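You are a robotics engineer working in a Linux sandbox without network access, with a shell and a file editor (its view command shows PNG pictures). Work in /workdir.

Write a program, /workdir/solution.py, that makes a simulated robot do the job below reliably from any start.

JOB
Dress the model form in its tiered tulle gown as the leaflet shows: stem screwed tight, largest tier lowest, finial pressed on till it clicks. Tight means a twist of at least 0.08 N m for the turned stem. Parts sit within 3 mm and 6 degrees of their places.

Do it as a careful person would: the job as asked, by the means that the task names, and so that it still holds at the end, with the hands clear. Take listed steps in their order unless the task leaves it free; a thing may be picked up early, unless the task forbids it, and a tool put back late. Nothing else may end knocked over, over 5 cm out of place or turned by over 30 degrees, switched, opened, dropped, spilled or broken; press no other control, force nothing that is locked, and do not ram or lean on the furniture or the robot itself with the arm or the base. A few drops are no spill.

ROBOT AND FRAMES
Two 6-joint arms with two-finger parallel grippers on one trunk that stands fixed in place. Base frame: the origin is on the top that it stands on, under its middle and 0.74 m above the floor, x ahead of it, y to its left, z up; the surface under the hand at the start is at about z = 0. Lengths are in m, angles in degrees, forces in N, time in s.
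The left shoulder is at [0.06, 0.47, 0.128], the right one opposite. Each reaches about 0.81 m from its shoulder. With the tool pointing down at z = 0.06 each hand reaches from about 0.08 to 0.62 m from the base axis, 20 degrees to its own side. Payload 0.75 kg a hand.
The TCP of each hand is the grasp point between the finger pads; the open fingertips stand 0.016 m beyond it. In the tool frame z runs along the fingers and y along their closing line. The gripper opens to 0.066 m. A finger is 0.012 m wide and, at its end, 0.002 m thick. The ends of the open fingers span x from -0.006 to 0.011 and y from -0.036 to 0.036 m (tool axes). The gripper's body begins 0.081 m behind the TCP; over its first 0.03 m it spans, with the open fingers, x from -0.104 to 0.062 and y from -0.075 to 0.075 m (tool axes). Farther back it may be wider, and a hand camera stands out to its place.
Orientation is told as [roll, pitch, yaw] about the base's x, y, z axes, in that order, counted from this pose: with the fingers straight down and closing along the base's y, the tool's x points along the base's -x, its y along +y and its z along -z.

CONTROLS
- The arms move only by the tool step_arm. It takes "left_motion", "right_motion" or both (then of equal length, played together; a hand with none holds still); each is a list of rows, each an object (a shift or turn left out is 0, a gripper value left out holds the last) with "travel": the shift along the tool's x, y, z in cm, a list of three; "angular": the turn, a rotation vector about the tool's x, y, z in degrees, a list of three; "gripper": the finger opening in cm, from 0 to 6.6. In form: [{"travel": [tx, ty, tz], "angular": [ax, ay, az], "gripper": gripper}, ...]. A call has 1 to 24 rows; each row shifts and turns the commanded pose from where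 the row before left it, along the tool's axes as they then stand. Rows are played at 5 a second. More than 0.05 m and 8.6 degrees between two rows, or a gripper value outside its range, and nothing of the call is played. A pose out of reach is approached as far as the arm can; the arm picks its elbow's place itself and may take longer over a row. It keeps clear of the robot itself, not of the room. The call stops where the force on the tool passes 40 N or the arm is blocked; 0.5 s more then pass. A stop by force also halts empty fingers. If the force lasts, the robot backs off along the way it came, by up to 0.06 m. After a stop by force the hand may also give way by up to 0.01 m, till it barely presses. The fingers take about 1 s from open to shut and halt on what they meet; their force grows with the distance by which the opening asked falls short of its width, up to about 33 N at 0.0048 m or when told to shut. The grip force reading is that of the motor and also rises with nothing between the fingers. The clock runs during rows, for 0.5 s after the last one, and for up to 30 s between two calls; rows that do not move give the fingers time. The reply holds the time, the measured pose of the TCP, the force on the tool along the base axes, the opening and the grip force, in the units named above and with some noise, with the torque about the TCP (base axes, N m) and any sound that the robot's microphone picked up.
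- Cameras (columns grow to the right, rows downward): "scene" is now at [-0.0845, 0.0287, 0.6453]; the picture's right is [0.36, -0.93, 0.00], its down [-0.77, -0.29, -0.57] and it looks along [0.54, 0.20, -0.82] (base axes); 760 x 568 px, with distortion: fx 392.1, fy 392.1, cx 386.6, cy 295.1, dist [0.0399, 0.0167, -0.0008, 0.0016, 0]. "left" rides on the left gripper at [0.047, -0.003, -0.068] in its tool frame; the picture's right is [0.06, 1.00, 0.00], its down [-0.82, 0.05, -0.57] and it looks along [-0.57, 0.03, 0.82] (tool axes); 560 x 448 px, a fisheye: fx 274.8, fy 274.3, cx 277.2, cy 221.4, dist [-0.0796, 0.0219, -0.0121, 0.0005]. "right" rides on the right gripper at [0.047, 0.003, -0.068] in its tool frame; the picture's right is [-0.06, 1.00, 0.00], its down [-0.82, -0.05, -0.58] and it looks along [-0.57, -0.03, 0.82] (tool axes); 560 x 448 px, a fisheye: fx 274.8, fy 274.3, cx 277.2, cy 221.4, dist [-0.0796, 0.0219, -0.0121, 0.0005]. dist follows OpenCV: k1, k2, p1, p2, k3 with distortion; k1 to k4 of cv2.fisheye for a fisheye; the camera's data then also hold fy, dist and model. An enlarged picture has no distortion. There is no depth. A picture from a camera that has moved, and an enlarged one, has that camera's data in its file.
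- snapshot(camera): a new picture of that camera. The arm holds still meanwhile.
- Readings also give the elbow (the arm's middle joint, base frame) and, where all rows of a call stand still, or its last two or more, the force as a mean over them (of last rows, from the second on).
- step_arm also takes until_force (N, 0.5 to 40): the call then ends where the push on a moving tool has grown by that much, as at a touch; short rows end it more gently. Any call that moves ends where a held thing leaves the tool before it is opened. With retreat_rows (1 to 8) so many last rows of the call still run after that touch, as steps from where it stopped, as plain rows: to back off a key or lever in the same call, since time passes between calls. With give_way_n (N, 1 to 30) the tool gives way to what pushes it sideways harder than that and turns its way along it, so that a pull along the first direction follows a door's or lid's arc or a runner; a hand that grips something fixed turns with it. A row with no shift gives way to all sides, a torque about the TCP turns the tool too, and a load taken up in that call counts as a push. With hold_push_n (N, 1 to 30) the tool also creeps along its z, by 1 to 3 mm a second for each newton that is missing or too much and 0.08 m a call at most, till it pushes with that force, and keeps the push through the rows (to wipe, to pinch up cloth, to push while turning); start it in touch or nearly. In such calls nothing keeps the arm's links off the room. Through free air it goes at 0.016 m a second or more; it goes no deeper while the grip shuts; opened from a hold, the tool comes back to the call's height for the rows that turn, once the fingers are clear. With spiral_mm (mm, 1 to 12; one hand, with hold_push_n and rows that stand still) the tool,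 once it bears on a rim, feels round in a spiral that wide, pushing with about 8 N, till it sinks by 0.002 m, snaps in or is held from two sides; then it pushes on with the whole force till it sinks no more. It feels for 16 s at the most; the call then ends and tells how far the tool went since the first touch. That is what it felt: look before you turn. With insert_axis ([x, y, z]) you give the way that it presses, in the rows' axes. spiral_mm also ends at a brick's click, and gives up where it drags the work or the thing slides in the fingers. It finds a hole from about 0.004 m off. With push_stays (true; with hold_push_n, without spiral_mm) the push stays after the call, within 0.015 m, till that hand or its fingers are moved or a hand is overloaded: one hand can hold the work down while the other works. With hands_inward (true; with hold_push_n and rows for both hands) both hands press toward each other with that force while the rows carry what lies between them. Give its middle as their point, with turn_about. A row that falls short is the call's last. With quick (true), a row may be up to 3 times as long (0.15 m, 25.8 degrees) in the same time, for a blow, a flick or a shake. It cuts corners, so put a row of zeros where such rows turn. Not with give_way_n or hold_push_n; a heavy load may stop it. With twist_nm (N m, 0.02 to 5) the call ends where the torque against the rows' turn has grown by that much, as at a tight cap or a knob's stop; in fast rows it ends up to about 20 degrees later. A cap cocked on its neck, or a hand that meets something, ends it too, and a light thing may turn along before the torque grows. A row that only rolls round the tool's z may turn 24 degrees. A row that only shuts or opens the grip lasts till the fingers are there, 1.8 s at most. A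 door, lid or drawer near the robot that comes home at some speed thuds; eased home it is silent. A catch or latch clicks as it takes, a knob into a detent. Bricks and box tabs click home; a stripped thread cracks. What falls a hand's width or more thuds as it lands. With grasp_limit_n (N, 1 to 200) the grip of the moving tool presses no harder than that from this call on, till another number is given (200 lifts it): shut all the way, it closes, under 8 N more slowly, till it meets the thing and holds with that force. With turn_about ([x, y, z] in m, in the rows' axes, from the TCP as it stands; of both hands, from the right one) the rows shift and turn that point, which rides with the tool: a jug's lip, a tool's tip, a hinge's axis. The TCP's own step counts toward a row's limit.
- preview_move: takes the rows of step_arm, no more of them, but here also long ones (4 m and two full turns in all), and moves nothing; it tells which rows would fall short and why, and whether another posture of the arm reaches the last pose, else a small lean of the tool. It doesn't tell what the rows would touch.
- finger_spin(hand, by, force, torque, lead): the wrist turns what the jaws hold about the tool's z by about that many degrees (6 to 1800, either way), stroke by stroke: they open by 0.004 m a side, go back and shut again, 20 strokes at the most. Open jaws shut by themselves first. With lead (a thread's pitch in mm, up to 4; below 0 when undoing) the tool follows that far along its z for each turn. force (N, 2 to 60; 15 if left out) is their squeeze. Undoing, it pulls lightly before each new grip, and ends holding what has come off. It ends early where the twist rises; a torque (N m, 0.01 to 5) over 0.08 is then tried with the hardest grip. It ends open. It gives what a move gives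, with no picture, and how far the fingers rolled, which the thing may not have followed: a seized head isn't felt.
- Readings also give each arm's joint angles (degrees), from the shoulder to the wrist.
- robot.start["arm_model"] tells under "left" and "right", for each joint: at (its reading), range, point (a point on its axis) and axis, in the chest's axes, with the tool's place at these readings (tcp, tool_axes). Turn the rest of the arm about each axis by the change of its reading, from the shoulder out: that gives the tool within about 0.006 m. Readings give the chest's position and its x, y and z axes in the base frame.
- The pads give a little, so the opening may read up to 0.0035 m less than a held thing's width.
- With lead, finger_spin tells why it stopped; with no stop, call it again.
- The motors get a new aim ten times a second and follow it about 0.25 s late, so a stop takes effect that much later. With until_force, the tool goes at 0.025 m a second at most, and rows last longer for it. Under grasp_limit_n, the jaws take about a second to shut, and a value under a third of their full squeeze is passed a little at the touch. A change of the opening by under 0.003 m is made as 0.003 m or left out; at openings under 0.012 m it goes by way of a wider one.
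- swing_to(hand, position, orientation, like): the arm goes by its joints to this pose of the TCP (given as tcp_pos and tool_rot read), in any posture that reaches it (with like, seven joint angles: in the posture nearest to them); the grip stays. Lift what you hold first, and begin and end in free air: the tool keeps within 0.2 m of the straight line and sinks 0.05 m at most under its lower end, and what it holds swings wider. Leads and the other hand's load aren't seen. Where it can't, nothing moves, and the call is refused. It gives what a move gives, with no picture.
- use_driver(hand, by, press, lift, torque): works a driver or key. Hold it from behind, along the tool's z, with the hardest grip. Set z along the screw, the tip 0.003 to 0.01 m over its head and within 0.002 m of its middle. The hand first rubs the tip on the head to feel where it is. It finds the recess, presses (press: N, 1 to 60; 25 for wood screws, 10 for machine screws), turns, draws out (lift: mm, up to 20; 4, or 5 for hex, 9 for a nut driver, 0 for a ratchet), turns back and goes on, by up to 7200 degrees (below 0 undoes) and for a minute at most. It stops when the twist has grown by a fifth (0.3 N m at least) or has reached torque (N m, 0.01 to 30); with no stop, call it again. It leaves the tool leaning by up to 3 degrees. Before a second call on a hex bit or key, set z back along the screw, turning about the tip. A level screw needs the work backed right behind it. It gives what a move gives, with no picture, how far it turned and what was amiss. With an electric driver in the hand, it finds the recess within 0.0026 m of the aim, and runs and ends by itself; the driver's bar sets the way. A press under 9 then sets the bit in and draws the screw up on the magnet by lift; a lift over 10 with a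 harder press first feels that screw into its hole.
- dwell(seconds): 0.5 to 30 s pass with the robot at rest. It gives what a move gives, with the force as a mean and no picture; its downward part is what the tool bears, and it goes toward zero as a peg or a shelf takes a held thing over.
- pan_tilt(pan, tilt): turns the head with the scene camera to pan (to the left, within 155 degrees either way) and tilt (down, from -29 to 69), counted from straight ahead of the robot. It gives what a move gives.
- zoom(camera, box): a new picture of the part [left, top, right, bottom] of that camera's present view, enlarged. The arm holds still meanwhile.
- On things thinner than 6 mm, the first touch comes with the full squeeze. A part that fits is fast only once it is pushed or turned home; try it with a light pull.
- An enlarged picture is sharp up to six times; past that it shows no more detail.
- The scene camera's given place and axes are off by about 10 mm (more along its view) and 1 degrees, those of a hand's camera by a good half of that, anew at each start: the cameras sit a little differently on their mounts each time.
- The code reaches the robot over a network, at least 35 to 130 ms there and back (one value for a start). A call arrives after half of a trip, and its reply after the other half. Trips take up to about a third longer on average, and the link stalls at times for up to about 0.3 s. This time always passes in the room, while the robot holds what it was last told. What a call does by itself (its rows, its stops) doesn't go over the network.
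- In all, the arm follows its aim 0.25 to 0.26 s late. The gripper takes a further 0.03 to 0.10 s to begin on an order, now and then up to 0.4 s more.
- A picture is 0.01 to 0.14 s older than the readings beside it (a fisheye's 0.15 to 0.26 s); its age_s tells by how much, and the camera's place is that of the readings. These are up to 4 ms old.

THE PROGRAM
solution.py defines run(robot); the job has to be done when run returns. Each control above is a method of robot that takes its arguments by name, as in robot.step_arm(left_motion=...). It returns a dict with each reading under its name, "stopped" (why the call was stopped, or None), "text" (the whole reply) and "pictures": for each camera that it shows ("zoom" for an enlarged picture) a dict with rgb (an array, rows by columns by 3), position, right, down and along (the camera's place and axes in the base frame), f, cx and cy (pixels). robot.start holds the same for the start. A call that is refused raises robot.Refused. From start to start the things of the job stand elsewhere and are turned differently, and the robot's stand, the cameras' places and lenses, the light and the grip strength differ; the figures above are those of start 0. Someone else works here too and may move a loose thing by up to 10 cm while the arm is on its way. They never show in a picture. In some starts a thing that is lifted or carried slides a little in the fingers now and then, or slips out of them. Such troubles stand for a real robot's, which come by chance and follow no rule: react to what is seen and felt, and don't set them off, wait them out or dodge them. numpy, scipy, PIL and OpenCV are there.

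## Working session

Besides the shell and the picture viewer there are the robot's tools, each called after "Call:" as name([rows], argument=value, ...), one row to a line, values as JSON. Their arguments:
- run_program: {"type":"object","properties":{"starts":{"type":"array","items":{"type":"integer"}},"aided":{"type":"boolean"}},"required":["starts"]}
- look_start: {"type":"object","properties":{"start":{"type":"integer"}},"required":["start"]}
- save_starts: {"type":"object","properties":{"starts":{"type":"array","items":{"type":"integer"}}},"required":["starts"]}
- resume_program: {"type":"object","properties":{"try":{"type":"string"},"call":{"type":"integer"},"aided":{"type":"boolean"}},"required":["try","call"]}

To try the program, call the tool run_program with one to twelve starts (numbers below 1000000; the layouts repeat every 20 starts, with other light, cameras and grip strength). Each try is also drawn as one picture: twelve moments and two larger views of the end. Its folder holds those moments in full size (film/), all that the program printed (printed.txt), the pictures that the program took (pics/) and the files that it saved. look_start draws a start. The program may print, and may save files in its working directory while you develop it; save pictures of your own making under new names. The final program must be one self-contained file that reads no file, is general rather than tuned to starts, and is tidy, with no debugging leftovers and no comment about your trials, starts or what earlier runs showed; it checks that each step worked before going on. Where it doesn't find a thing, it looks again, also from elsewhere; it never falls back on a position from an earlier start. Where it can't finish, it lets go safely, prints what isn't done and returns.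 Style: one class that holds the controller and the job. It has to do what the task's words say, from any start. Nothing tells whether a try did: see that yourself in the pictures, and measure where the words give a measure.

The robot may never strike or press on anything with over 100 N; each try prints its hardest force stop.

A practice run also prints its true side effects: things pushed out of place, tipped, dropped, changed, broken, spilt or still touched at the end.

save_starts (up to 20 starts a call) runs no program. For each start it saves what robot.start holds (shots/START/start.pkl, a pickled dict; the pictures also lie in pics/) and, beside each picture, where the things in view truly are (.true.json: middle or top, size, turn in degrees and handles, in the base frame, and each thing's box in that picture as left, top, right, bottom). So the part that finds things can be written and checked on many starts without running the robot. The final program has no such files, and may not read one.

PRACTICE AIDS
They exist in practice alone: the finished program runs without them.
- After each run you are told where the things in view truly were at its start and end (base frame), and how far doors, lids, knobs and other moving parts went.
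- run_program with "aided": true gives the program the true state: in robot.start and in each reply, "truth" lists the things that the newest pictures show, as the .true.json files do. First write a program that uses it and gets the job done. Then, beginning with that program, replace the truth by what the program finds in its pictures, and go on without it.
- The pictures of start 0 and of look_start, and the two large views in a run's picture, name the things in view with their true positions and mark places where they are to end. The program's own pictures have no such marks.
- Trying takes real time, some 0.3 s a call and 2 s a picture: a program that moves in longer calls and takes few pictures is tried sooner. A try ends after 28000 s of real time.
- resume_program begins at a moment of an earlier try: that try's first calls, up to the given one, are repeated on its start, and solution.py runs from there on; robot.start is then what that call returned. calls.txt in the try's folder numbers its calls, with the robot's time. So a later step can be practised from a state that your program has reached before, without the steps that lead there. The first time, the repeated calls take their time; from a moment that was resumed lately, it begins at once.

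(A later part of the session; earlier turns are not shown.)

```bash
cd /workdir && cat dev/src/e_ctrl.py
```

```text
class Dresser:
    """The controller of both arms and the job that it does."""

    def __init__(self, robot):
        self.robot = robot
        self.arms = {side: Record(side=side, sag=np.zeros(6), load=None, calibrated=False,
                                  adrift=False, snags=[]) for side in SHOULDER}
        self.clicked = False
        self.read(robot.start)
        self.lenses = dict(robot.start['pictures'])
        for side, arm in self.arms.items():
            arm.aim = arm.joints
            tcp, axes, _, _ = arm_chain(arm.joints)
            arm.camera_place = undo(axes, self.lenses[side]['position'] - SHOULDER[side] - tcp)
            arm.camera_axes = axes.T @ camera_axes(self.lenses[side])
        self.errors = {camera: np.zeros(18) for camera in DOUBT}
        self.sightings, self.marks, self.tower = [], [], []
        self.ground = self.area = None  # what the parts covered at first, and along with now
        self.parts = {name: Record(name=name, shape=shape, pivot=TABLE_MIDDLE, axis=UP, lost=True,
                                   mark=None, fit=None, refuted=[])
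                      for name, shape in SHAPES.items()}

    # ------------------------------------------------------------------------------ readings
    def read(self, reply):
        for side, arm in self.arms.items():
            axes = euler('xyz', *np.radians(reply[side + '_tool_rot'])) @ TOOL_DOWN
            arm.joints = arm_joints(reply[side + '_tcp_pos'] - SHOULDER[side], axes)
            arm.angles, arm.width = reply[side + '_joint angles'], reply[side + '_grip_width']
        sounds = reply.get('text', '').partition('heard:')[2]
        self.clicked |= 'snap' in sounds or 'click' in sounds
        return reply

    def tool_pose(self, side, joints=None, errors=None):
        """Where a tool truly is at these readings, or now."""
        joints = self.arms[side].joints if joints is None else joints
        errors = self.errors[side] if errors is None else errors
        tcp, axes, _, _ = arm_chain(joints + errors[:6])
        tilt = spin(errors[9:12])
        return SHOULDER[side] + errors[6:9] + apply(tilt, tcp), tilt @ axes

    def joints_for(self, side, tcp, axes):
        """The readings at which a tool truly has this pose."""
        errors = self.errors[side]
        tilt = spin(errors[9:12])
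        from_shoulder = undo(tilt, tcp - SHOULDER[side] - errors[6:9])
        return arm_joints(from_shoulder, tilt.T @ axes) - errors[:6]

    def camera_reading(self, camera, picture):
        """Six numbers that tell where the robot takes a camera to be."""
        place, axes = np.array(picture['position']), camera_axes(picture)
        if camera == 'scene':
            return np.r_[place, Rotation.from_matrix(axes).as_rotvec()]
        arm = self.arms[camera]
        tool = axes @ arm.camera_axes.T
        return arm_joints(place - tool @ arm.camera_place - SHOULDER[camera], tool)

    def camera_pose(self, camera, reading=None, errors=None):
        """Where a camera truly is at a reading, or now."""
        errors = self.errors[camera] if errors is None else errors
        if camera == 'scene':
            if reading is None:
                reading = self.camera_reading(camera, self.lenses[camera])
            place, axes = reading[..., :3], spin(reading[..., 3:])
        else:
            arm = self.arms[camera]
            tcp, tool = self.tool_pose(camera, reading, errors)
            place, axes = tcp + tool @ arm.camera_place, tool @ arm.camera_axes
        return place + axes @ errors[12:15], axes @ spin(errors[15:])

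    # ------------------------------------------------------------------------------ calibration
    def misfit(self, camera, seen, errors, marks):
        """By how many standard deviations a camera's sightings miss their upright landmarks."""
        place, axes = self.camera_pose(camera, seen.reading, errors)
        miss = undo(axes, marks - place) - seen.pivot
        tilt = undo(seen.across, np.cross(seen.axis, axes[:, 2]))
        return apply(seen.weights, np.c_[miss, tilt])

    def calibrate(self):
        """Finds the robot's errors and the landmarks' places that best explain all sightings."""
        first_mark = 18 * len(DOUBT)
        doubt = np.concatenate([DOUBT[camera] * DOUBT_UNITS + 1e-7 for camera in DOUBT]
                               + [[1, 1, mark.doubt] for mark in self.marks])
        state = np.concatenate(list(self.errors.values()) + [mark.place for mark in self.marks])
        expected = np.r_[np.zeros(first_mark), state[first_mark:]]
        expected[first_mark + 2::3] = [mark.height for mark in self.marks]
        groups = []
        for index, camera in enumerate(DOUBT):
            fits = [vars(fit) for fit in self.sightings if fit.camera == camera]
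            if fits:
                keys = ('reading', 'pivot', 'axis', 'across', 'weights', 'mark')
                seen = Record(**{key: np.array([fit[key] for fit in fits]) for key in keys})
                own = np.tile(18 * index + np.arange(18), (len(fits), 1))
                columns = np.c_[own, first_mark + 3 * seen.mark[:, None] + [0, 1, 2]]
                groups.append((camera, seen, columns))
        for tolerance in (1e5, 1e3, 100, 15, 15):
            normal, pull = np.diag(doubt ** -2.0), (expected - state) / doubt ** 2
            for camera, seen, columns in groups:
                nudged = state[columns] + np.vstack([np.zeros(21), 1e-6 * np.eye(21)])[:, None]
                misses = np.array([self.misfit(camera, seen, x[0, :18], x[:, 18:]) for x in nudged])
                slopes = np.moveaxis(misses[1:] - misses[0], 0, 1) / 1e-6
                trust = 1 / (1 + np.sum(misses[0] ** 2, 1) / tolerance)
                for at, slope, miss, weight in zip(columns, slopes, misses[0], trust):
                    normal[np.ix_(at, at)] += weight * slope @ slope.T
                    pull[at] -= weight * slope @ miss
            state = state + np.linalg.solve(normal, pull)
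        self.errors = dict(zip(DOUBT, state[:first_mark].reshape(-1, 18)))
        for mark, place in zip(self.marks, state[first_mark:].reshape(-1, 3)):
            mark.place = place
        for part in self.parts.values():
            if part.mark is not None:
                part.pivot, part.axis = self.marks[part.mark].place, UP
            elif part.fit is not None:
                part.pivot, part.axis = self.resting_pose(part, part.fit)

    def seen_pose(self, fit):
        """The pivot and axis of a fitted outline in the base frame."""
        place, axes = self.camera_pose(fit.camera, fit.reading)
        return place + axes @ fit.pivot, axes @ fit.axis

    def level(self, part, axis):
        """The height that a part's pivot has on the form or, if it isn't there, on the table."""
        return self.home(part)[2] if part in self.tower else resting_height(part.shape, axis)

    def resting_pose(self, part, fit):
        """The same as seen_pose, but the head camera takes the distance from the part's level."""
        pivot, axis = self.seen_pose(fit)
        if fit.camera != 'scene':
            return pivot, axis
        axis = UP if axis[2] > np.cos(15 * DEG) else axis
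        eye, _ = self.camera_pose(fit.camera, fit.reading)
        return eye + (pivot - eye) * (eye[2] - self.level(part, axis)) / (eye[2] - pivot[2]), axis

    def note(self, part, fit):
        """Takes over where a part was seen. One that stands upright also serves as a landmark."""
        pivot, axis = self.resting_pose(part, fit)
        height = self.level(part, UP)
        standing = axis[2] > np.cos(15 * DEG)
        if all(arm.calibrated for arm in self.arms.values()):
            standing &= abs(pivot[2] - height) < 0.005
            if length(pivot - part.pivot) > 0.004:
                part.mark = None
        if part.lost or not standing:
            part.mark = None
        part.fit, part.lost = fit, False
        if standing:
            if part.mark is None:
                part.mark = len(self.marks)
                doubt = 0.0005 if part in self.tower[1:] else 0.0002
                self.marks.append(Record(place=pivot, height=height, doubt=doubt))
            fit.mark = part.mark
            fit.across, fit.weights = fit_weights(fit)
            self.sightings.append(fit)
        self.calibrate()

    # ------------------------------------------------------------------------------ looking
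    def view(self, camera, point, radius):
        """An enlarged picture of a ball, or None if that camera doesn't see it."""
        place, axes = self.camera_pose(camera)
        lens, local = self.lenses[camera], undo(axes, point - place)
        size = np.array(lens['rgb'].shape[1::-1])
        middle = lens_pixel(lens, local)
        if local[2] < 0.03 or (middle < 15).any() or (middle > size - 15).any():
            return None
        across = align(UP, unit(local))[:, :2].T * radius
        half = np.max([abs(lens_pixel(lens, local + way) - middle) for way in across], 0)
        half = size * np.clip((half / size).max(), 1 / 12, 0.49)
        middle = np.clip(middle, half, size - half)
        box = np.r_[middle - half, middle + half].astype(int).tolist()
        picture = self.robot.zoom(camera=camera, box=box)['pictures']['zoom']
        rgb, reading = picture['rgb'], self.camera_reading(camera, picture)
        place, axes = self.camera_pose(camera, reading)
        return Record(camera=camera, reading=reading, place=place, axes=axes, f=picture['f'],
                      centre=np.array([picture['cx'], picture['cy']]), rgb=rgb, blurred={},
                      fields={}, size=np.array(rgb.shape[1::-1]), tone=np.log(rgb + np.float32(25)))

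    def fit_in(self, view, shape, pivot, axes, reach, tilt_doubt):
        """Seeks a part in a view, within reach of a place and with its axis near one of axes."""
        fit = best_fit(view, shape, (pivot - view.place) @ view.axes,
                       np.atleast_2d(axes) @ view.axes, reach, tilt_doubt)
        if fit:
            fit.camera, fit.reading = view.camera, view.reading
        return fit

    def sight(self, camera, shape, pivot, axis, reach=0.008, tilt_doubt=0.05):
        """Measures a part that should be near a pose. None if it isn't there."""
        for search in [reach] + [0.005] * (reach > 0.025):
            view = self.view(camera, pivot, shape.ball / 1000 + search)
            fit = view and self.fit_in(view, shape, pivot, axis, search, tilt_doubt)
            if not fit or fit.power < 0.27:
                return None
            pivot, axis = self.seen_pose(fit)
        return fit if fit.power > 0.33 and lightness_agrees(view, shape, fit) else None

    # ------------------------------------------------------------------------------ room
    def obstacles(self, but=()):
        """Cylinders around the robot's body and the parts that stand about."""
        held = [arm.load.part for arm in self.arms.values() if arm.load]
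        cylinders = list(BODY)
        for part in self.parts.values():
            if not part.lost and part not in [*held, *but]:
                cylinders += hull_cylinders(part.shape, part.pivot, part.axis)
        return cylinders

    def outside(self, points):
        """How far points lie outside the area of the parts."""
        sides = self.area.equations
        return (points[..., :2] @ sides[:, :2].T + sides[:, 2]).max(-1)

    def clearance(self, side, joints, points, cylinders):
        """For each posture, how near the arm and these points (tool axes) come to anything.
        Outside the parts' area low things may stand, and behind it tall ones."""
        tcp, axes = self.tool_pose(side, joints)
        _, _, wrist, elbow = arm_chain(joints)
        hand = tcp[:, None] + np.einsum('nij,pj->npi', axes, points)
        links = [elbow * share for share in (0.5, 0.75)]
        links += [elbow + (wrist - elbow) * share for share in np.linspace(0, 1, 7)]
        links = SHOULDER[side] + np.stack(links, 1)
        x, z = hand[..., 0], hand[..., 2]
        room = [gap(hand, cylinders), np.where(points[:, 2] < -0.02, z, z + 0.02)]
        if self.area:
            room += [np.maximum(0.04 - self.outside(hand), z - 0.055),
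                     np.maximum(self.area.max_bound[0] + 0.025 + 0.2 * z - x, z - 0.3)]
        return np.minimum(np.min(room, (0, 2)), gap(links, cylinders).min(1) - 0.04)

    def permitted(self, arm, tcp, axes):
        """Whether the robot lets a hand come down to a pose, and a little nearer to its base."""
        tcp = tcp + 0.004 * unit((SHOULDER[arm.side] - tcp) * [1, 1, 0])
        way = self.joints_for(arm.side, tcp + np.linspace(0.06, -0.002, 4)[:, None] * UP, axes)
        if base_distance(way).min() > BASE_ZONE:
            return True
        rows = motion_rows(np.vstack([np.linspace(arm.aim, way[0], 4), way[1:]]))
        return 'body' not in self.robot.preview_move(**{arm.side + '_motion': rows})['text']

    # ------------------------------------------------------------------------------ moving
    def send(self, arm, rows, **options):
        """Has an arm play rows. Gives the reply; a stop raises a Setback."""
        reply = self.read(self.robot.step_arm(**{arm.side + '_motion': rows}, **options))
        if reply['stopped'] or 'out of reach' in reply['text']:
            arm.aim, arm.adrift = arm.joints, True
            raise Setback(f"the {arm.side} arm stopped: {reply['stopped'] or 'out of reach'}")
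        return reply

    def play(self, arm, path, grip=None, rest=0):
        """Commands a path of joint angles. Gives the last reply."""
        knots = np.array([arm.aim, *path])
        fine = np.vstack([np.linspace(a, b, 8, endpoint=False) for a, b in zip(knots, knots[1:])]
                         + [knots[-1:]])
        shifts, turns = pose_steps(fine)
        effort = np.r_[0, np.cumsum(np.maximum(length(shifts) / 0.035, length(turns) / 7.5))]
        stops = np.linspace(0, effort[-1], int(effort[-1]) + 2)
        aims = np.stack([np.interp(stops, effort, joint) for joint in fine.T], 1)
        rows = motion_rows(aims) + [{'travel': [0, 0, 0]}] * rest
        if grip is not None:
            rows[0]['gripper'] = 100 * grip
        for first in range(0, len(rows), 24):
            reply = self.send(arm, rows[first:first + 24])
        arm.aim = aims[-1]
        return reply

    @staticmethod
    def friction(joints):
        """By how much each joint trails its command when it moves back and when it moves on."""
        tcp, _, wrist, elbow = arm_chain(joints)
        outward = np.array([np.cos(joints[0]), np.sin(joints[0]), 0])
        load = (0.68 * elbow + 0.65 * wrist + 0.32 * tcp) @ outward
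        return (np.array([-0.18, -0.1 - 3.2 * load, -0.35, -0.15, -0.22, -0.18]) * DEG,
                np.array([0.18, 0.45, 0.35, 0.15, 0.22, 0.18]) * DEG)

    def follow(self, arm, path, **options):
        """Moves along a path of joint angles, commanding as far ahead as friction asks for."""
        lag, before, aims = arm.aim - arm.joints - arm.sag, arm.joints, []
        for last, goal in zip([before, *path], path):
            lag = np.clip(lag + LEAD * (goal - last), *self.friction(goal))
            aims.append(goal + arm.sag + lag)
        reply = self.play(arm, aims, **options)
        back, on = self.friction(arm.joints)
        way = path[-1] - (path[-2] if len(path) > 1 else before)
        moved = (abs(arm.joints - before) > 0.15 * DEG) & (abs(way) > 0.1 * DEG)
        lag = arm.aim - arm.joints
        arm.sag = np.where(moved, lag - np.where(way > 0, on, back),
                           np.clip(arm.sag, lag - on, lag - back))
        return reply

    def line(self, arm, tcp, axes):
        """Joint angles along the straight way to a pose."""
        start, start_axes = self.tool_pose(arm.side)
        share = np.linspace(0, 1, int(length(tcp - start) / 0.02) + 2)[1:, None]
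        turns = spin(share * Rotation.from_matrix(axes @ start_axes.T).as_rotvec())
        path = self.joints_for(arm.side, start + share * (tcp - start), turns @ start_axes)
        if joint_room(path).min() < -4 * DEG:
            raise Setback(f'the {arm.side} arm does not reach')
        return path

    def settle(self, arm, tcp, axes, within):
        """Brings the fingertips that near to a pose, or to rest over what they meet before."""
        for attempt in range(12):
            now, now_axes = self.tool_pose(arm.side)
            miss = now - tcp + PINCH * (now_axes - axes)[:, 2]
            if length(miss * [1, 1, 0.7]) < within * max(1, attempt / 4):
                return
            sag, reply = arm.sag, self.follow(arm, self.line(arm, tcp, axes), rest=2)
            over = self.tool_pose(arm.side)[0][2] - tcp[2]
            if reply[arm.side + '_mean force'][2] > TOUCH and over > 0.0005:
                arm.sag, tcp = sag, tcp + (over + 0.0007) * UP
                self.follow(arm, self.line(arm, tcp, axes), rest=2)

    def shift(self, arm, way, **options):
        tcp, axes = self.tool_pose(arm.side)
        return self.follow(arm, self.line(arm, tcp + way, axes), **options)

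    def rise(self, side, joints, level):
        """Joint angles straight up to a level; where the arm runs out, up from the shoulder."""
        tcp, axes = self.tool_pose(side, joints)
        path, straight = [joints], True
        for height in np.arange(0.02, level - tcp[2] + 0.015, 0.02):
            goal = self.joints_for(side, tcp + height * UP, axes)
            straight = straight and joint_room(goal) > -2 * DEG
            path.append(goal if straight else path[-1] - [0, 0.045, 0, 0, 0, 0])

    def travel(self, arm, goal, **options):
        """Goes to a posture: up as far as needed, across, and down."""
        points = hand_points(max(arm.width, options.get('grip', 0)))
        if arm.load:
            load = arm.load
            points = np.vstack([points, hull_points(load.part.shape, load.pivot, load.axis)])
        cylinders, best = self.obstacles(), None
        wanted = 0.03 if arm.calibrated else 0.06
        for level in np.arange(0.04, 0.47, 0.03):
            up, down = self.rise(arm.side, arm.joints, level), self.rise(arm.side, goal, level)
            count = int(abs(down[-1] - up[-1]).max() / (5 * DEG)) + 8
            across = np.linspace(up[-1], down[-1], count)
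            gaps = [self.clearance(arm.side, leg, points, cylinders) for leg in (up, across, down)]
            score = min(gaps[1].min(), *(leg.min() + max(wanted - leg[0], 0) for leg in gaps[::2]))
            if best is None or score > best[0] + 0.002:
                best = score, [*up[1:], *down[::-1]]
            if score > wanted - 0.003:
                break
        if best[0] < 0.005:
            raise Setback(f'the {arm.side} arm finds no free way')
        self.follow(arm, best[1], rest=2, **options)

    def realign(self, arm):
        """Commands the pose that an arm has, so that its command is known again."""
        tcp, axes, _, _ = arm_chain(arm.joints + arm.sag)
        turn = Rotation.from_matrix(axes @ TOOL_DOWN).as_euler('xyz', degrees=True)
        arm.aim = arm.joints + arm.sag
        self.read(self.robot.swing_to(hand=arm.side, position=(SHOULDER[arm.side] + tcp).tolist(),
                                      orientation=turn.tolist(), like=list(arm.angles)))
        arm.adrift = False

    @staticmethod
    def from_parked(arm):
        return abs(arm.joints - PARKED[arm.side]).max()

    def park(self, arm):
        if self.from_parked(arm) > 4 * DEG:
            self.travel(arm, PARKED[arm.side])

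    def park_both(self):
        for arm in sorted(self.arms.values(), key=self.from_parked, reverse=True):
            self.park(arm)

    def use(self, side):
        """Clears the way for one arm."""
        self.park(self.arms['right' if side == 'left' else 'left'])
        return self.arms[side]

    def viewpoints(self, arm, point, distance):
        """Postures with room to spare from which a hand's camera looks at a point."""
        heading, lean = np.meshgrid(np.arange(24) * 15 * DEG, np.array([-15, 0, 15, 30]) * DEG)
        axes = tool_axes(heading.ravel(), lean.ravel())
        tcp = point - distance * unit(axes[..., 2] - 0.2 * axes[..., 0])
        joints = self.joints_for(arm.side, tcp, axes)
        joints = joints[(joint_room(joints) > 8 * DEG) & (base_distance(joints) > BASE_ZONE)]
        if len(joints) == 0:
            return joints
        room = self.clearance(arm.side, joints, hand_points(WIDE_OPEN), self.obstacles())
        return joints[room > (0.025 if arm.calibrated else 0.05)]

    def in_open_view(self, side, point):
        """Whether a point lies in the half of a hand's picture that the fingers leave free."""
        place, axes = self.camera_pose(side)
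        local = undo(axes, point - place)
        return local[1] < -0.05 * local[2] and abs(local[0]) < local[2] < 0.35

    def calibrate_arm(self, arm):
        """Looks at the big parts from postures as different as can be."""
        marks = [part for part in self.parts.values()
                 if part.shape.hull[0][0] > 50 and part.mark is not None and not part.lost]
        options = [(part, joints) for part in marks if part.name != 'foot'
                   for joints in self.viewpoints(arm, part.pivot, 0.1)
                   if abs(joints[5]) < 110 * DEG and abs(joints[3]) < 60 * DEG]
        postures, seen, weights = [], {}, np.array([1.5, 1, 1, 1, 1.5, 0.5])
        for _ in range(10):
            if not options or len(postures) == 6:
                break
            choices = np.array([joints for _, joints in options])
            merit = -posture_cost(choices)
            if postures:
                merit = length((choices[:, None] - postures) * weights).min(1)
            part, joints = options[merit.argmax()]
            self.travel(arm, joints, grip=WIDE_OPEN)
            near = [other for other in marks if other is part
                    or self.in_open_view(arm.side, other.pivot)]
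            for other in sorted(near, key=lambda other: length(other.pivot - part.pivot))[:3]:
                reach = (0.06, 0.045, 0.03, 0.02)[min(len(postures), 3)]
                fit = self.sight(arm.side, other.shape, other.pivot, UP, reach, 0.1)
                if fit:
                    self.note(other, fit)
                    seen[other.name] = other
                if other is part and fit:
                    postures.append(joints)
                elif other is part:
                    options = [option for option in options if option[0] is not part]
        self.park(arm)
        for part in seen.values():
            if not self.sight('scene', part.shape, part.pivot, UP, 0.004):
                self.sightings = [fit for fit in self.sightings
                                  if fit.camera != arm.side or fit.mark != part.mark]
        self.calibrate()
        arm.calibrated = True
```

```bash
cd /workdir && cat dev/src/g_job.py | head -420
```

```text
    # ------------------------------------------------------------------------------ planning
    def holds(self, part, pivot, axis, cylinders, headroom=0.05):
        """For each arm and slant, the best way to hold a part at a pose, and what it costs."""
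        shape, axes = part.shape, approaches(part.shape, axis)
        tcp = np.array([grasp_point(shape, pivot, axis, grasp(shape, slant), ways)
                        for slant, ways in enumerate(axes)])
        lean = np.arctan2(-axes[..., 2, 0], -axes[..., 2, 2])
        opening = opening_for(shape.width / 1000)
        usual, steepest = (0, 11 * DEG) if part.name in FLAT else (10 * DEG, 53 * DEG)
        fits = (lean > -39 * DEG) & (lean < steepest) & (lowest_point(tcp, axes, opening) > -0.0005)
        unusual = (lean - usual) ** 2 + 4 * abs(axes[..., 2, 1])
        unusual[ENDWISE:] += 2
        best = Record(pivot=pivot, axis=axis, cost=np.full((2, ENDWISE + 1), np.inf),
                      axes=np.zeros((2, ENDWISE + 1, 3, 3)))
        for hand, (side, arm) in enumerate(self.arms.items()):
            low = self.joints_for(side, tcp, axes)
            high = self.joints_for(side, tcp + headroom * UP, axes)
            able = (fits & (joint_room(low) > 2 * DEG) & (joint_room(high) > 0)
                    & (base_distance(low) > 0.7 * BASE_ZONE))
            if not able.any():
                continue
            room = np.zeros(lean.shape)
            room[able] = self.clearance(side, low[able], hand_points(opening), cylinders)
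            costs = (unusual + 3 * np.maximum(1 - room / 0.03, 0) ** 2
                     + posture_cost(low) + 0.3 * posture_cost(high)
                     + sum(np.exp(-4 * length(low - snag) ** 2) for snag in arm.snags))
            for slant, cost in enumerate(costs):
                for k in cost.argsort():
                    way = slant, k
                    if room[way] > 0.005 and self.permitted(arm, tcp[way], axes[way]):
                        best.cost[hand, slant], best.axes[hand, slant] = cost[k], axes[way]
                        break
        return best

    def home(self, part):
        """Where a part's pivot belongs on the form."""
        top = self.tower[-1] if self.tower else self.parts['foot']
        return np.r_[top.pivot[:2], (part.shape.base + part.shape.pivot) / 1000]

    def earlier(self, part):
        parts = list(self.parts.values())
        return parts[:parts.index(part)]

    def gown(self, part):
        """Cylinders around the form as it will be when a part's turn comes."""
        return [cylinder for other in self.earlier(part)
                for cylinder in hull_cylinders(other.shape, self.home(other), UP)]

    def form_holds(self, part):
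        headroom = (part.shape.mouth + part.shape.slide) / 1000 + 0.025
        others = self.obstacles([part, *self.earlier(part)])
        goal = self.holds(part, self.home(part), UP, others, headroom)
        if part.name == 'stem':
            goal.cost[:, np.flatnonzero(SLANTS)] = np.inf
        return goal

    def free_spots(self, part, count=10):
        """Roomy places on the table, clear of where the gown will hang."""
        radius = max(part.shape.hull[0][0], part.shape.hull[-1][1] / 2) / 1000
        grid = np.mgrid[0.05:0.6:0.015, -0.3:0.7:0.015, 0:1].reshape(3, -1).T
        gown = (*self.home(part)[:2], HEM + 0.02, 1)
        bases = [(x, y, 0.16, 1) for x, y, _ in SHOULDER.values()]
        room = gap(grid, [*self.obstacles([part]), gown, *bases])
        room = np.minimum(room, 0.02 - self.outside(grid))
        merit = np.minimum(room - radius, 0.06) - 0.02 * length(grid - part.pivot)
        merit[room - radius < 0.012] = -np.inf
        spots = []
        while len(spots) < count and merit.max() > -np.inf:
            spots.append(grid[merit.argmax()])
            merit[length(grid - spots[-1]) < 0.06] = -np.inf
        return spots

    def plan(self, part, to_form=True):
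        """The next move of a part: which hand takes it how, and how it puts it where. It goes by
        way of the table where it has to be turned or handed on."""
        def link(a, b):
            return (a.cost + b.cost).min() + 1.5

        shape, goal = part.shape, self.form_holds(part)
        below = self.tower if self.over_form(part) else []
        here = self.holds(part, part.pivot, part.axis, self.obstacles([part, *below]))
        for arm, costs in zip(self.arms.values(), here.cost):
            if arm.load:
                here.cost[:] = np.inf
                costs[arm.load.slant] = 0
        routes = [(link(here, goal) if to_form else np.inf, goal)]
        if routes[0][0] > 3.5:
            spots, cylinders = self.free_spots(part), self.obstacles([part]) + self.gown(part)
            standing = [self.holds(part, spot + UP * shape.pivot / 1000, UP, cylinders)
                        for spot in spots]
            onward = [min([link(a, goal)] + [link(a, b) + link(b, goal) for b in standing])
                      for a in standing]
            routes += [(link(here, a) + rest, a) for a, rest in zip(standing, onward)]
            if abs(part.axis[2]) < 0.95 and min(cost for cost, _ in routes) > 8:
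                tilt = max([tilt for tilt in shape.tilts if 0 < tilt <= 90], default=90)
                ways = euler('ZY', np.arange(8) * 45 * DEG, tilt * DEG)[..., 2]
                lying = [self.holds(part, spot + UP * resting_height(shape, way), way, cylinders)
                         for spot in spots for way in ways]
                routes += [(link(here, a) + min([link(a, goal)] + [
                    link(a, b) + rest for b, rest in zip(standing, onward)]), a) for a in lying]
        cost, there = min(routes, key=lambda route: route[0])
        if cost == np.inf:
            raise Setback(f'no hand can get at the {shape.label}')
        hand, slant = np.unravel_index((here.cost + there.cost).argmin(), here.cost.shape)
        return Record(side=list(self.arms)[hand], slant=slant, take=here.axes[hand, slant],
                      put=there.axes[hand, slant], pivot=there.pivot, axis=there.axis,
                      final=there is goal)

    def in_the_way(self, part):
        """Whether the gown would come down on a loose part, or keep the hands from it."""
        beside = length((hull_points(part.shape, part.pivot, part.axis) - self.home(part))[:, :2])
        if beside.min() < HEM + 0.008:
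            return part.name not in ('stem', 'cage', 'largest') and len(self.tower) < 4
        if beside.min() > 0.2:
            return False
        others = self.obstacles([part, *self.earlier(part)])
        now, later = (self.holds(part, part.pivot, part.axis, cylinders).cost.min()
                      for cylinders in (self.obstacles([part]), others + self.gown(part)))
        return later > max(3, now + 2)

    # ------------------------------------------------------------------------------ handling
    def squeeze(self, arm, opening, force=200):
        self.send(arm, [{'gripper': 100 * opening}, {'travel': [0, 0, 0]}], grasp_limit_n=force)

    def reach_for(self, arm, part, axes, grip):
        """Looks at a part from just above, and brings the open fingers round it."""
        shape, planned_axis, opening = part.shape, part.axis, opening_for(grip.width)
        tcp = grasp_point(shape, part.pivot, part.axis, grip, axes)
        self.travel(arm, self.joints_for(arm.side, tcp + 0.05 * UP, axes), grip=opening)
        fit = self.sight(arm.side, shape, part.pivot, part.axis, 0.015, 0.1)
        if not fit:
            part.lost, part.refuted = True, part.refuted[-2:] + [part.pivot]
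            raise Setback(f'the {shape.label} is not where it was')
        self.note(part, fit)
        axes = align(planned_axis, part.axis) @ axes
        tcp = grasp_point(shape, part.pivot, part.axis, grip, axes)
        tcp[2] += max(0.001 - lowest_point(tcp, axes, opening), 0)
        self.settle(arm, tcp + 0.025 * UP, axes, 0.003)
        self.settle(arm, tcp, axes, 0.0008)

    def pick(self, part, move):
        """Takes a part and lifts it. Gives the arm that holds it."""
        arm, grip = self.use(move.side), grasp(part.shape, move.slant)
        self.reach_for(arm, part, move.take, grip)
        self.squeeze(arm, 0, GRIP_FORCE)
        tcp, axes = self.tool_pose(arm.side)
        arm.load = Record(part=part, slant=move.slant, width=grip.width,
                          pivot=undo(axes, part.pivot - tcp), axis=undo(axes, part.axis))
        part.mark = part.fit = None
        if self.shift(arm, 0.025 * UP, rest=2)[arm.side + '_mean force'][2] < -TOUCH:
            self.settle(arm, tcp, axes, 0.001)
            self.let_go(arm)
            raise Setback(f'the {part.shape.label} does not come free')
        self.check_load(arm)
        return arm

    @staticmethod
    def holding(arm):
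        return abs(arm.width - arm.load.width) < 0.006

    def check_load(self, arm):
        """Measures how a part lies in the fingers; it may have slid or swung in them."""
        load, shape = arm.load, arm.load.part.shape
        tcp, axes = self.tool_pose(arm.side)
        pivot, axis = tcp + axes @ load.pivot, axes @ load.axis
        swung = spin(np.arange(-60, 61, 12)[:, None] * DEG * axes[:, 1]) @ axis
        fit = self.holding(arm) and (self.sight(arm.side, shape, pivot, axis, 0.008, 0.15)
                                     or self.sight(arm.side, shape, pivot, swung, 0.02, 0.15))
        if not fit:
            raise Setback(f'the {shape.label} is not in the fingers')
        pivot, seen_axis = self.seen_pose(fit)
        load.pivot = undo(axes, pivot - tcp)
        if load.part.name not in FLAT or angle_between(axis, seen_axis) > 6 * DEG:
            load.axis = undo(axes, seen_axis)

    @staticmethod
    def carrying(load, pivot, axis, axes):
        """The tool's pose, with axes near these, that gives its load a pose."""
        axes = align(axes @ load.axis, axis) @ axes
        return pivot - axes @ load.pivot, axes

    def let_go(self, arm):
        """Opens the fingers and draws them up."""
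        tcp, axes = self.tool_pose(arm.side)
        load, arm.load = arm.load, None
        if load:
            load.part.pivot, load.part.axis = tcp + axes @ load.pivot, axes @ load.axis
        self.squeeze(arm, opening_for(max(arm.width, 0.02)))
        self.follow(arm, self.rise(arm.side, arm.joints, tcp[2] + 0.04)[1:], rest=2)

    def set_down(self, arm, move):
        """Puts the load on the table; as it hangs, if it has swung far in the fingers."""
        part, hanging = arm.load.part, move.put @ arm.load.axis
        if angle_between(hanging, move.axis) > 25 * DEG:
            move.axis, move.pivot[2] = hanging, resting_height(part.shape, hanging)
        tcp, axes = self.carrying(arm.load, move.pivot, move.axis, move.put)
        self.travel(arm, self.joints_for(arm.side, tcp + 0.03 * UP, axes))
        self.check_load(arm)
        tcp, axes = self.carrying(arm.load, move.pivot, move.axis, move.put)
        self.settle(arm, tcp + 0.004 * UP, axes, 0.002)
        self.shift(arm, (tcp[2] - 0.0015 - self.tool_pose(arm.side)[0][2]) * UP, rest=1)
        self.let_go(arm)
        fit = self.sight(arm.side, part.shape, part.pivot, move.axis, 0.015, 0.1)
        if not fit:
            part.lost = True
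            raise Setback(f'the {part.shape.label} did not stay where it was put')
        self.note(part, fit)

    def centring(self, part):
        """To which side a part should use its play, so that the form rises straight."""
        if part.name in FLAT or part.name in UNFASTENED:
            return np.zeros(3)
        way = 1.5 * (self.parts['stem'].pivot - self.home(part)) * [1, 1, 0]
        return unit(way) * min(length(way), 0.0015)

    def lower(self, arm, tcp, axes, depth, play):
        """Lowers the load toward a pose, over a peg that begins depth higher and takes an offset
        of play, till it bears. Gives the height that is then left, or None if nothing bears it."""
        load = arm.load
        mouth = on_axis(load.part.shape, load.pivot, load.axis, load.part.shape.mouth)
        home, free, bearing, corrections = tcp + axes @ mouth, 1.0, 0, 4
        for _ in range(30):
            now, now_axes = self.tool_pose(arm.side)
            miss = now + now_axes @ mouth - home
            over = miss[2] - depth
            if bearing > (0 if miss[2] < 0.002 or over > -0.001 else 1):
                return miss[2]
            if miss[2] < -0.005:
                return None
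            step, aside = np.clip(0.5 * over, 0.0025, 0.03), 0
            if 0.001 < over < 0.005 and length(miss[:2]) > play and corrections:
                step, corrections = 0.0003, corrections - 1
            elif over < -0.004:
                step, aside = np.clip(miss[2] + 0.001, 0.002, 0.006), self.centring(load.part)
            path = self.line(arm, tcp + aside + (miss[2] - step) * UP, axes)
            push = self.follow(arm, path, rest=2)[arm.side + '_mean force'][2]
            if over - step > 0.004:
                free = np.clip(push, free, 4)
            bearing = bearing + 1 if push > free + 4.5 else 0
        raise Setback(f'the {load.part.shape.label} does not go down')

    def slide_on(self, arm, move):
        """Slides the load over the peg on top of the form."""
        part, below = arm.load.part, self.tower[-1]
        depth, play = part.shape.slide / 1000, 0.0008 if part.name in UNFASTENED else 0.0012
        tcp, axes = self.carrying(arm.load, self.home(part), UP, move.put)
        hover = (depth + part.shape.mouth / 1000 + 0.03) * UP
        self.travel(arm, self.joints_for(arm.side, tcp + hover, axes))
        for attempt in range(10):
            self.check_load(arm)
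            if part.shape.mouth == 0:
                fit = self.sight(arm.side, WORN[below.name], below.pivot, UP, 0.006)
                if fit and fit.power > (0.36 if below.name in FLAT else 0.45):
                    below.mark = None if attempt else below.mark
                    self.note(below, fit)
                elif below.name == 'foot' and not fit:
                    break
            aside = euler('ZY', 2.4 * attempt, 0)[:, 0] * 1.2 * play * (attempt > 2)
            tcp, axes = self.carrying(arm.load, self.home(part) + aside, UP, move.put)
            left = self.lower(arm, tcp, axes, depth, play)
            if left is not None and left < UNFASTENED.get(part.name, 0) + 0.003:
                return
            self.follow(arm, self.line(arm, tcp + (depth + 0.03) * UP, axes), rest=2)
            if left is None:
                break
        raise Setback(f'the {part.shape.label} does not go onto the {below.shape.label}')

    # ------------------------------------------------------------------------------ fastening
    def take_on_form(self, part, height):
        """Brings the handiest open fingers round a part that is on the form. Gives their arm."""
        holds = self.form_holds(part)
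        hand, slant = np.unravel_index(holds.cost.argmin(), holds.cost.shape)
        arm = self.use(list(self.arms)[hand])
        grip = Record(**{**vars(grasp(part.shape)), 'height': height})
        self.reach_for(arm, part, align(UP, part.axis) @ holds.axes[hand, slant], grip)
        return arm

    def roll(self, arm, angle, lead=0):
        """Turns the wrist to an angle, along a thread. Gives the twist that it then feels."""
        turn = angle - arm.aim[5]
        sink, count = lead * turn / (2 * np.pi), int(abs(turn) / (23.5 * DEG)) + 1
        reply = self.send(arm, [{'travel': [0, 0, 100 * sink]},
                                *[{'angular': [0, 0, turn / DEG / count]}] * count])
        tcp, axes, _, _ = arm_chain(np.r_[arm.aim[:5], angle])
        arm.aim = arm_joints(tcp + sink * axes[:, 2], axes)
        return reply[arm.side + '_ft_torque'][2]

    def roll_range(self, arm):
        """Between which angles a wrist can turn freely where it is."""
        angles = np.arange(-140, 141, 10) * DEG
        postures = np.c_[np.tile(arm.joints[:5], (len(angles), 1)), angles]
        room = self.clearance(arm.side, postures, hand_points(0.045), self.obstacles(
            [self.parts['foot'], self.parts['stem']]))
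        tight = angles[(room < 0.008) | (joint_room(postures) < -2 * DEG)]
        return (tight[tight < arm.joints[5]].max(initial=-150 * DEG) + 10 * DEG,
                tight[tight > arm.joints[5]].min(initial=150 * DEG) - 10 * DEG)

    def stroke(self, arm, end):
        """Turns the gripped stem on, bearing on it lightly. Gives whether it has got tight."""
        sag, strains, tight = arm.sag, 0, False
        self.shift(arm, -0.003 * UP)
        for angle in np.linspace(arm.aim[5], end, int((end - arm.aim[5]) / (18 * DEG)) + 2)[1:]:
            twists = [self.roll(arm, angle, THREAD_LEAD)]
            while len(twists) < 5 and np.mean(twists) > 0.7 * TIGHT:
                twists.append(self.robot.dwell(seconds=0.5)[arm.side + '_ft_torque'][2])
            strains += len(twists) == 5
            tight = np.mean(twists) > TIGHT
            if tight or strains == 2:  # in fingers that slip, the stem would roll out
                break
        arm.sag = sag
        self.shift(arm, 0.0003 * UP)
        return tight

    def screw(self, part):
        """Turns the stem down, stroke by stroke, till it is tight."""
        arm = self.take_on_form(part, part.shape.grip)
        first, last = self.roll_range(arm)
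        for _ in range(int(2000 * DEG / max(last - first, 60 * DEG))):
            self.roll(arm, first)
            fit = self.sight(arm.side, part.shape, part.pivot, UP, 0.006)
            centre = self.seen_pose(fit)[0] if fit else part.pivot
            _, axes = self.tool_pose(arm.side)
            self.settle(arm, np.r_[centre[:2], self.home(part)[2] + 0.002 + PINCH],
                        align(axes[:, 2], -UP) @ axes, 0.0008)
            self.squeeze(arm, 0)
            if abs(arm.width - part.shape.width / 1000) > 0.005:
                raise Setback('the stem is not in the fingers')
            if self.stroke(arm, last):
                self.let_go(arm)
                return arm
            self.squeeze(arm, opening_for(arm.width))
        raise Setback('the stem does not get tight')

    def press(self, part):
        """Takes the finial by its knob, over its shoulder, and pushes till it clicks."""
        arm = self.take_on_form(part, FINIAL_KNOB)
        self.squeeze(arm, 0)
        tcp, axes = self.tool_pose(arm.side)
        for _ in range(40):
            sunk = tcp[2] - self.tool_pose(arm.side)[0][2]
            reply = self.follow(arm, self.line(arm, tcp - (sunk + 0.002) * UP, axes), rest=2)
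            if self.clicked or sunk > 0.01 or reply[arm.side + '_mean force'][2] > 36:
                break
        for _ in range(8):
            reply = self.follow(arm, self.line(arm, tcp + 0.001 * UP, axes), rest=2)
            if reply[arm.side + '_mean force'][2] < 8:
                break
        self.let_go(arm)
        if not self.clicked:
            raise Setback('the finial does not click')
        return arm

    # ------------------------------------------------------------------------------ the job
    def sits(self, part, fit, rise=0):
        """Whether a sighting shows a part on its peg and no more than rise over its place."""
        pivot, axis = self.seen_pose(fit)
        ray, miss = unit(pivot - self.camera_pose(fit.camera, fit.reading)[0]), pivot - self.home(part)
        miss = miss - ray * np.clip((miss - rise * UP) @ ray, -0.0015, 0.0015)
        return (length(miss[:2]) < 0.005 and -0.003 < miss[2] < rise + 0.002
                and angle_between(axis, UP) < (8 if part.name in FLAT else 5) * DEG)

    def look_after(self, arm, part):
        """Measures a part that a hand has just left on the form."""
        fit = self.sight(arm.side, WORN[part.name], self.home(part), UP, 0.01)
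        if not fit or not self.sits(part, fit, UNFASTENED.get(part.name, 0)):
            fit = self.look_on_form(part)
        if not fit:
            part.lost = True
            raise Setback(f'the {part.shape.label} did not stay on the form')
        self.note(part, fit)

    def put_on(self, part):
        """Brings a part onto the form, unless it is there already, and fastens it."""
        rise = UNFASTENED.get(part.name, 0)
        if not (part.fit and self.sits(part, part.fit, rise)):
            for _ in range(5):
                move = self.plan(part)
                arm = self.pick(part, move)
                if move.final:
                    break
                self.set_down(arm, move)
            else:
                raise Setback(f'the {part.shape.label} does not get to the form')
            self.clicked = False
            self.slide_on(arm, move)
            self.let_go(arm)
            self.look_after(arm, part)
        if rise and self.sits(part, part.fit, rise):
            self.look_after(self.screw(part) if part.name == 'stem' else self.press(part), part)
        if not self.sits(part, part.fit):
            raise Setback(f'the {part.shape.label} does not sit in its place')
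        self.tower.append(part)
        self.note(part, part.fit)

    def prepare(self):
        """Finds the parts and calibrates the arms on them."""
        self.park_both()
        if self.area is None:
            self.read(self.robot.pan_tilt(pan=20, tilt=57))
            self.lenses['scene'] = self.robot.snapshot(camera='scene')['pictures']['scene']
            self.search_by_head()
            if len(self.lost_parts()) > 4:
                raise Setback('too few of the parts are in sight')
            self.ground = self.covered()
            self.area = ConvexHull(self.ground)
        for side in ('right', 'left'):
            if not self.arms[side].calibrated:
                self.calibrate_arm(self.use(side))
                self.check_table()

    def covered(self):
        """Points of the table that outline the parts."""
        return np.vstack([hull_points(part.shape, part.pivot, part.axis)[:, :2]
                          for part in self.parts.values() if not part.lost])

    def next_part(self):
        return list(self.parts.values())[len(self.tower)]

    def step(self):
        """Makes sure of where everything is, and does the leaflet's next step."""
```

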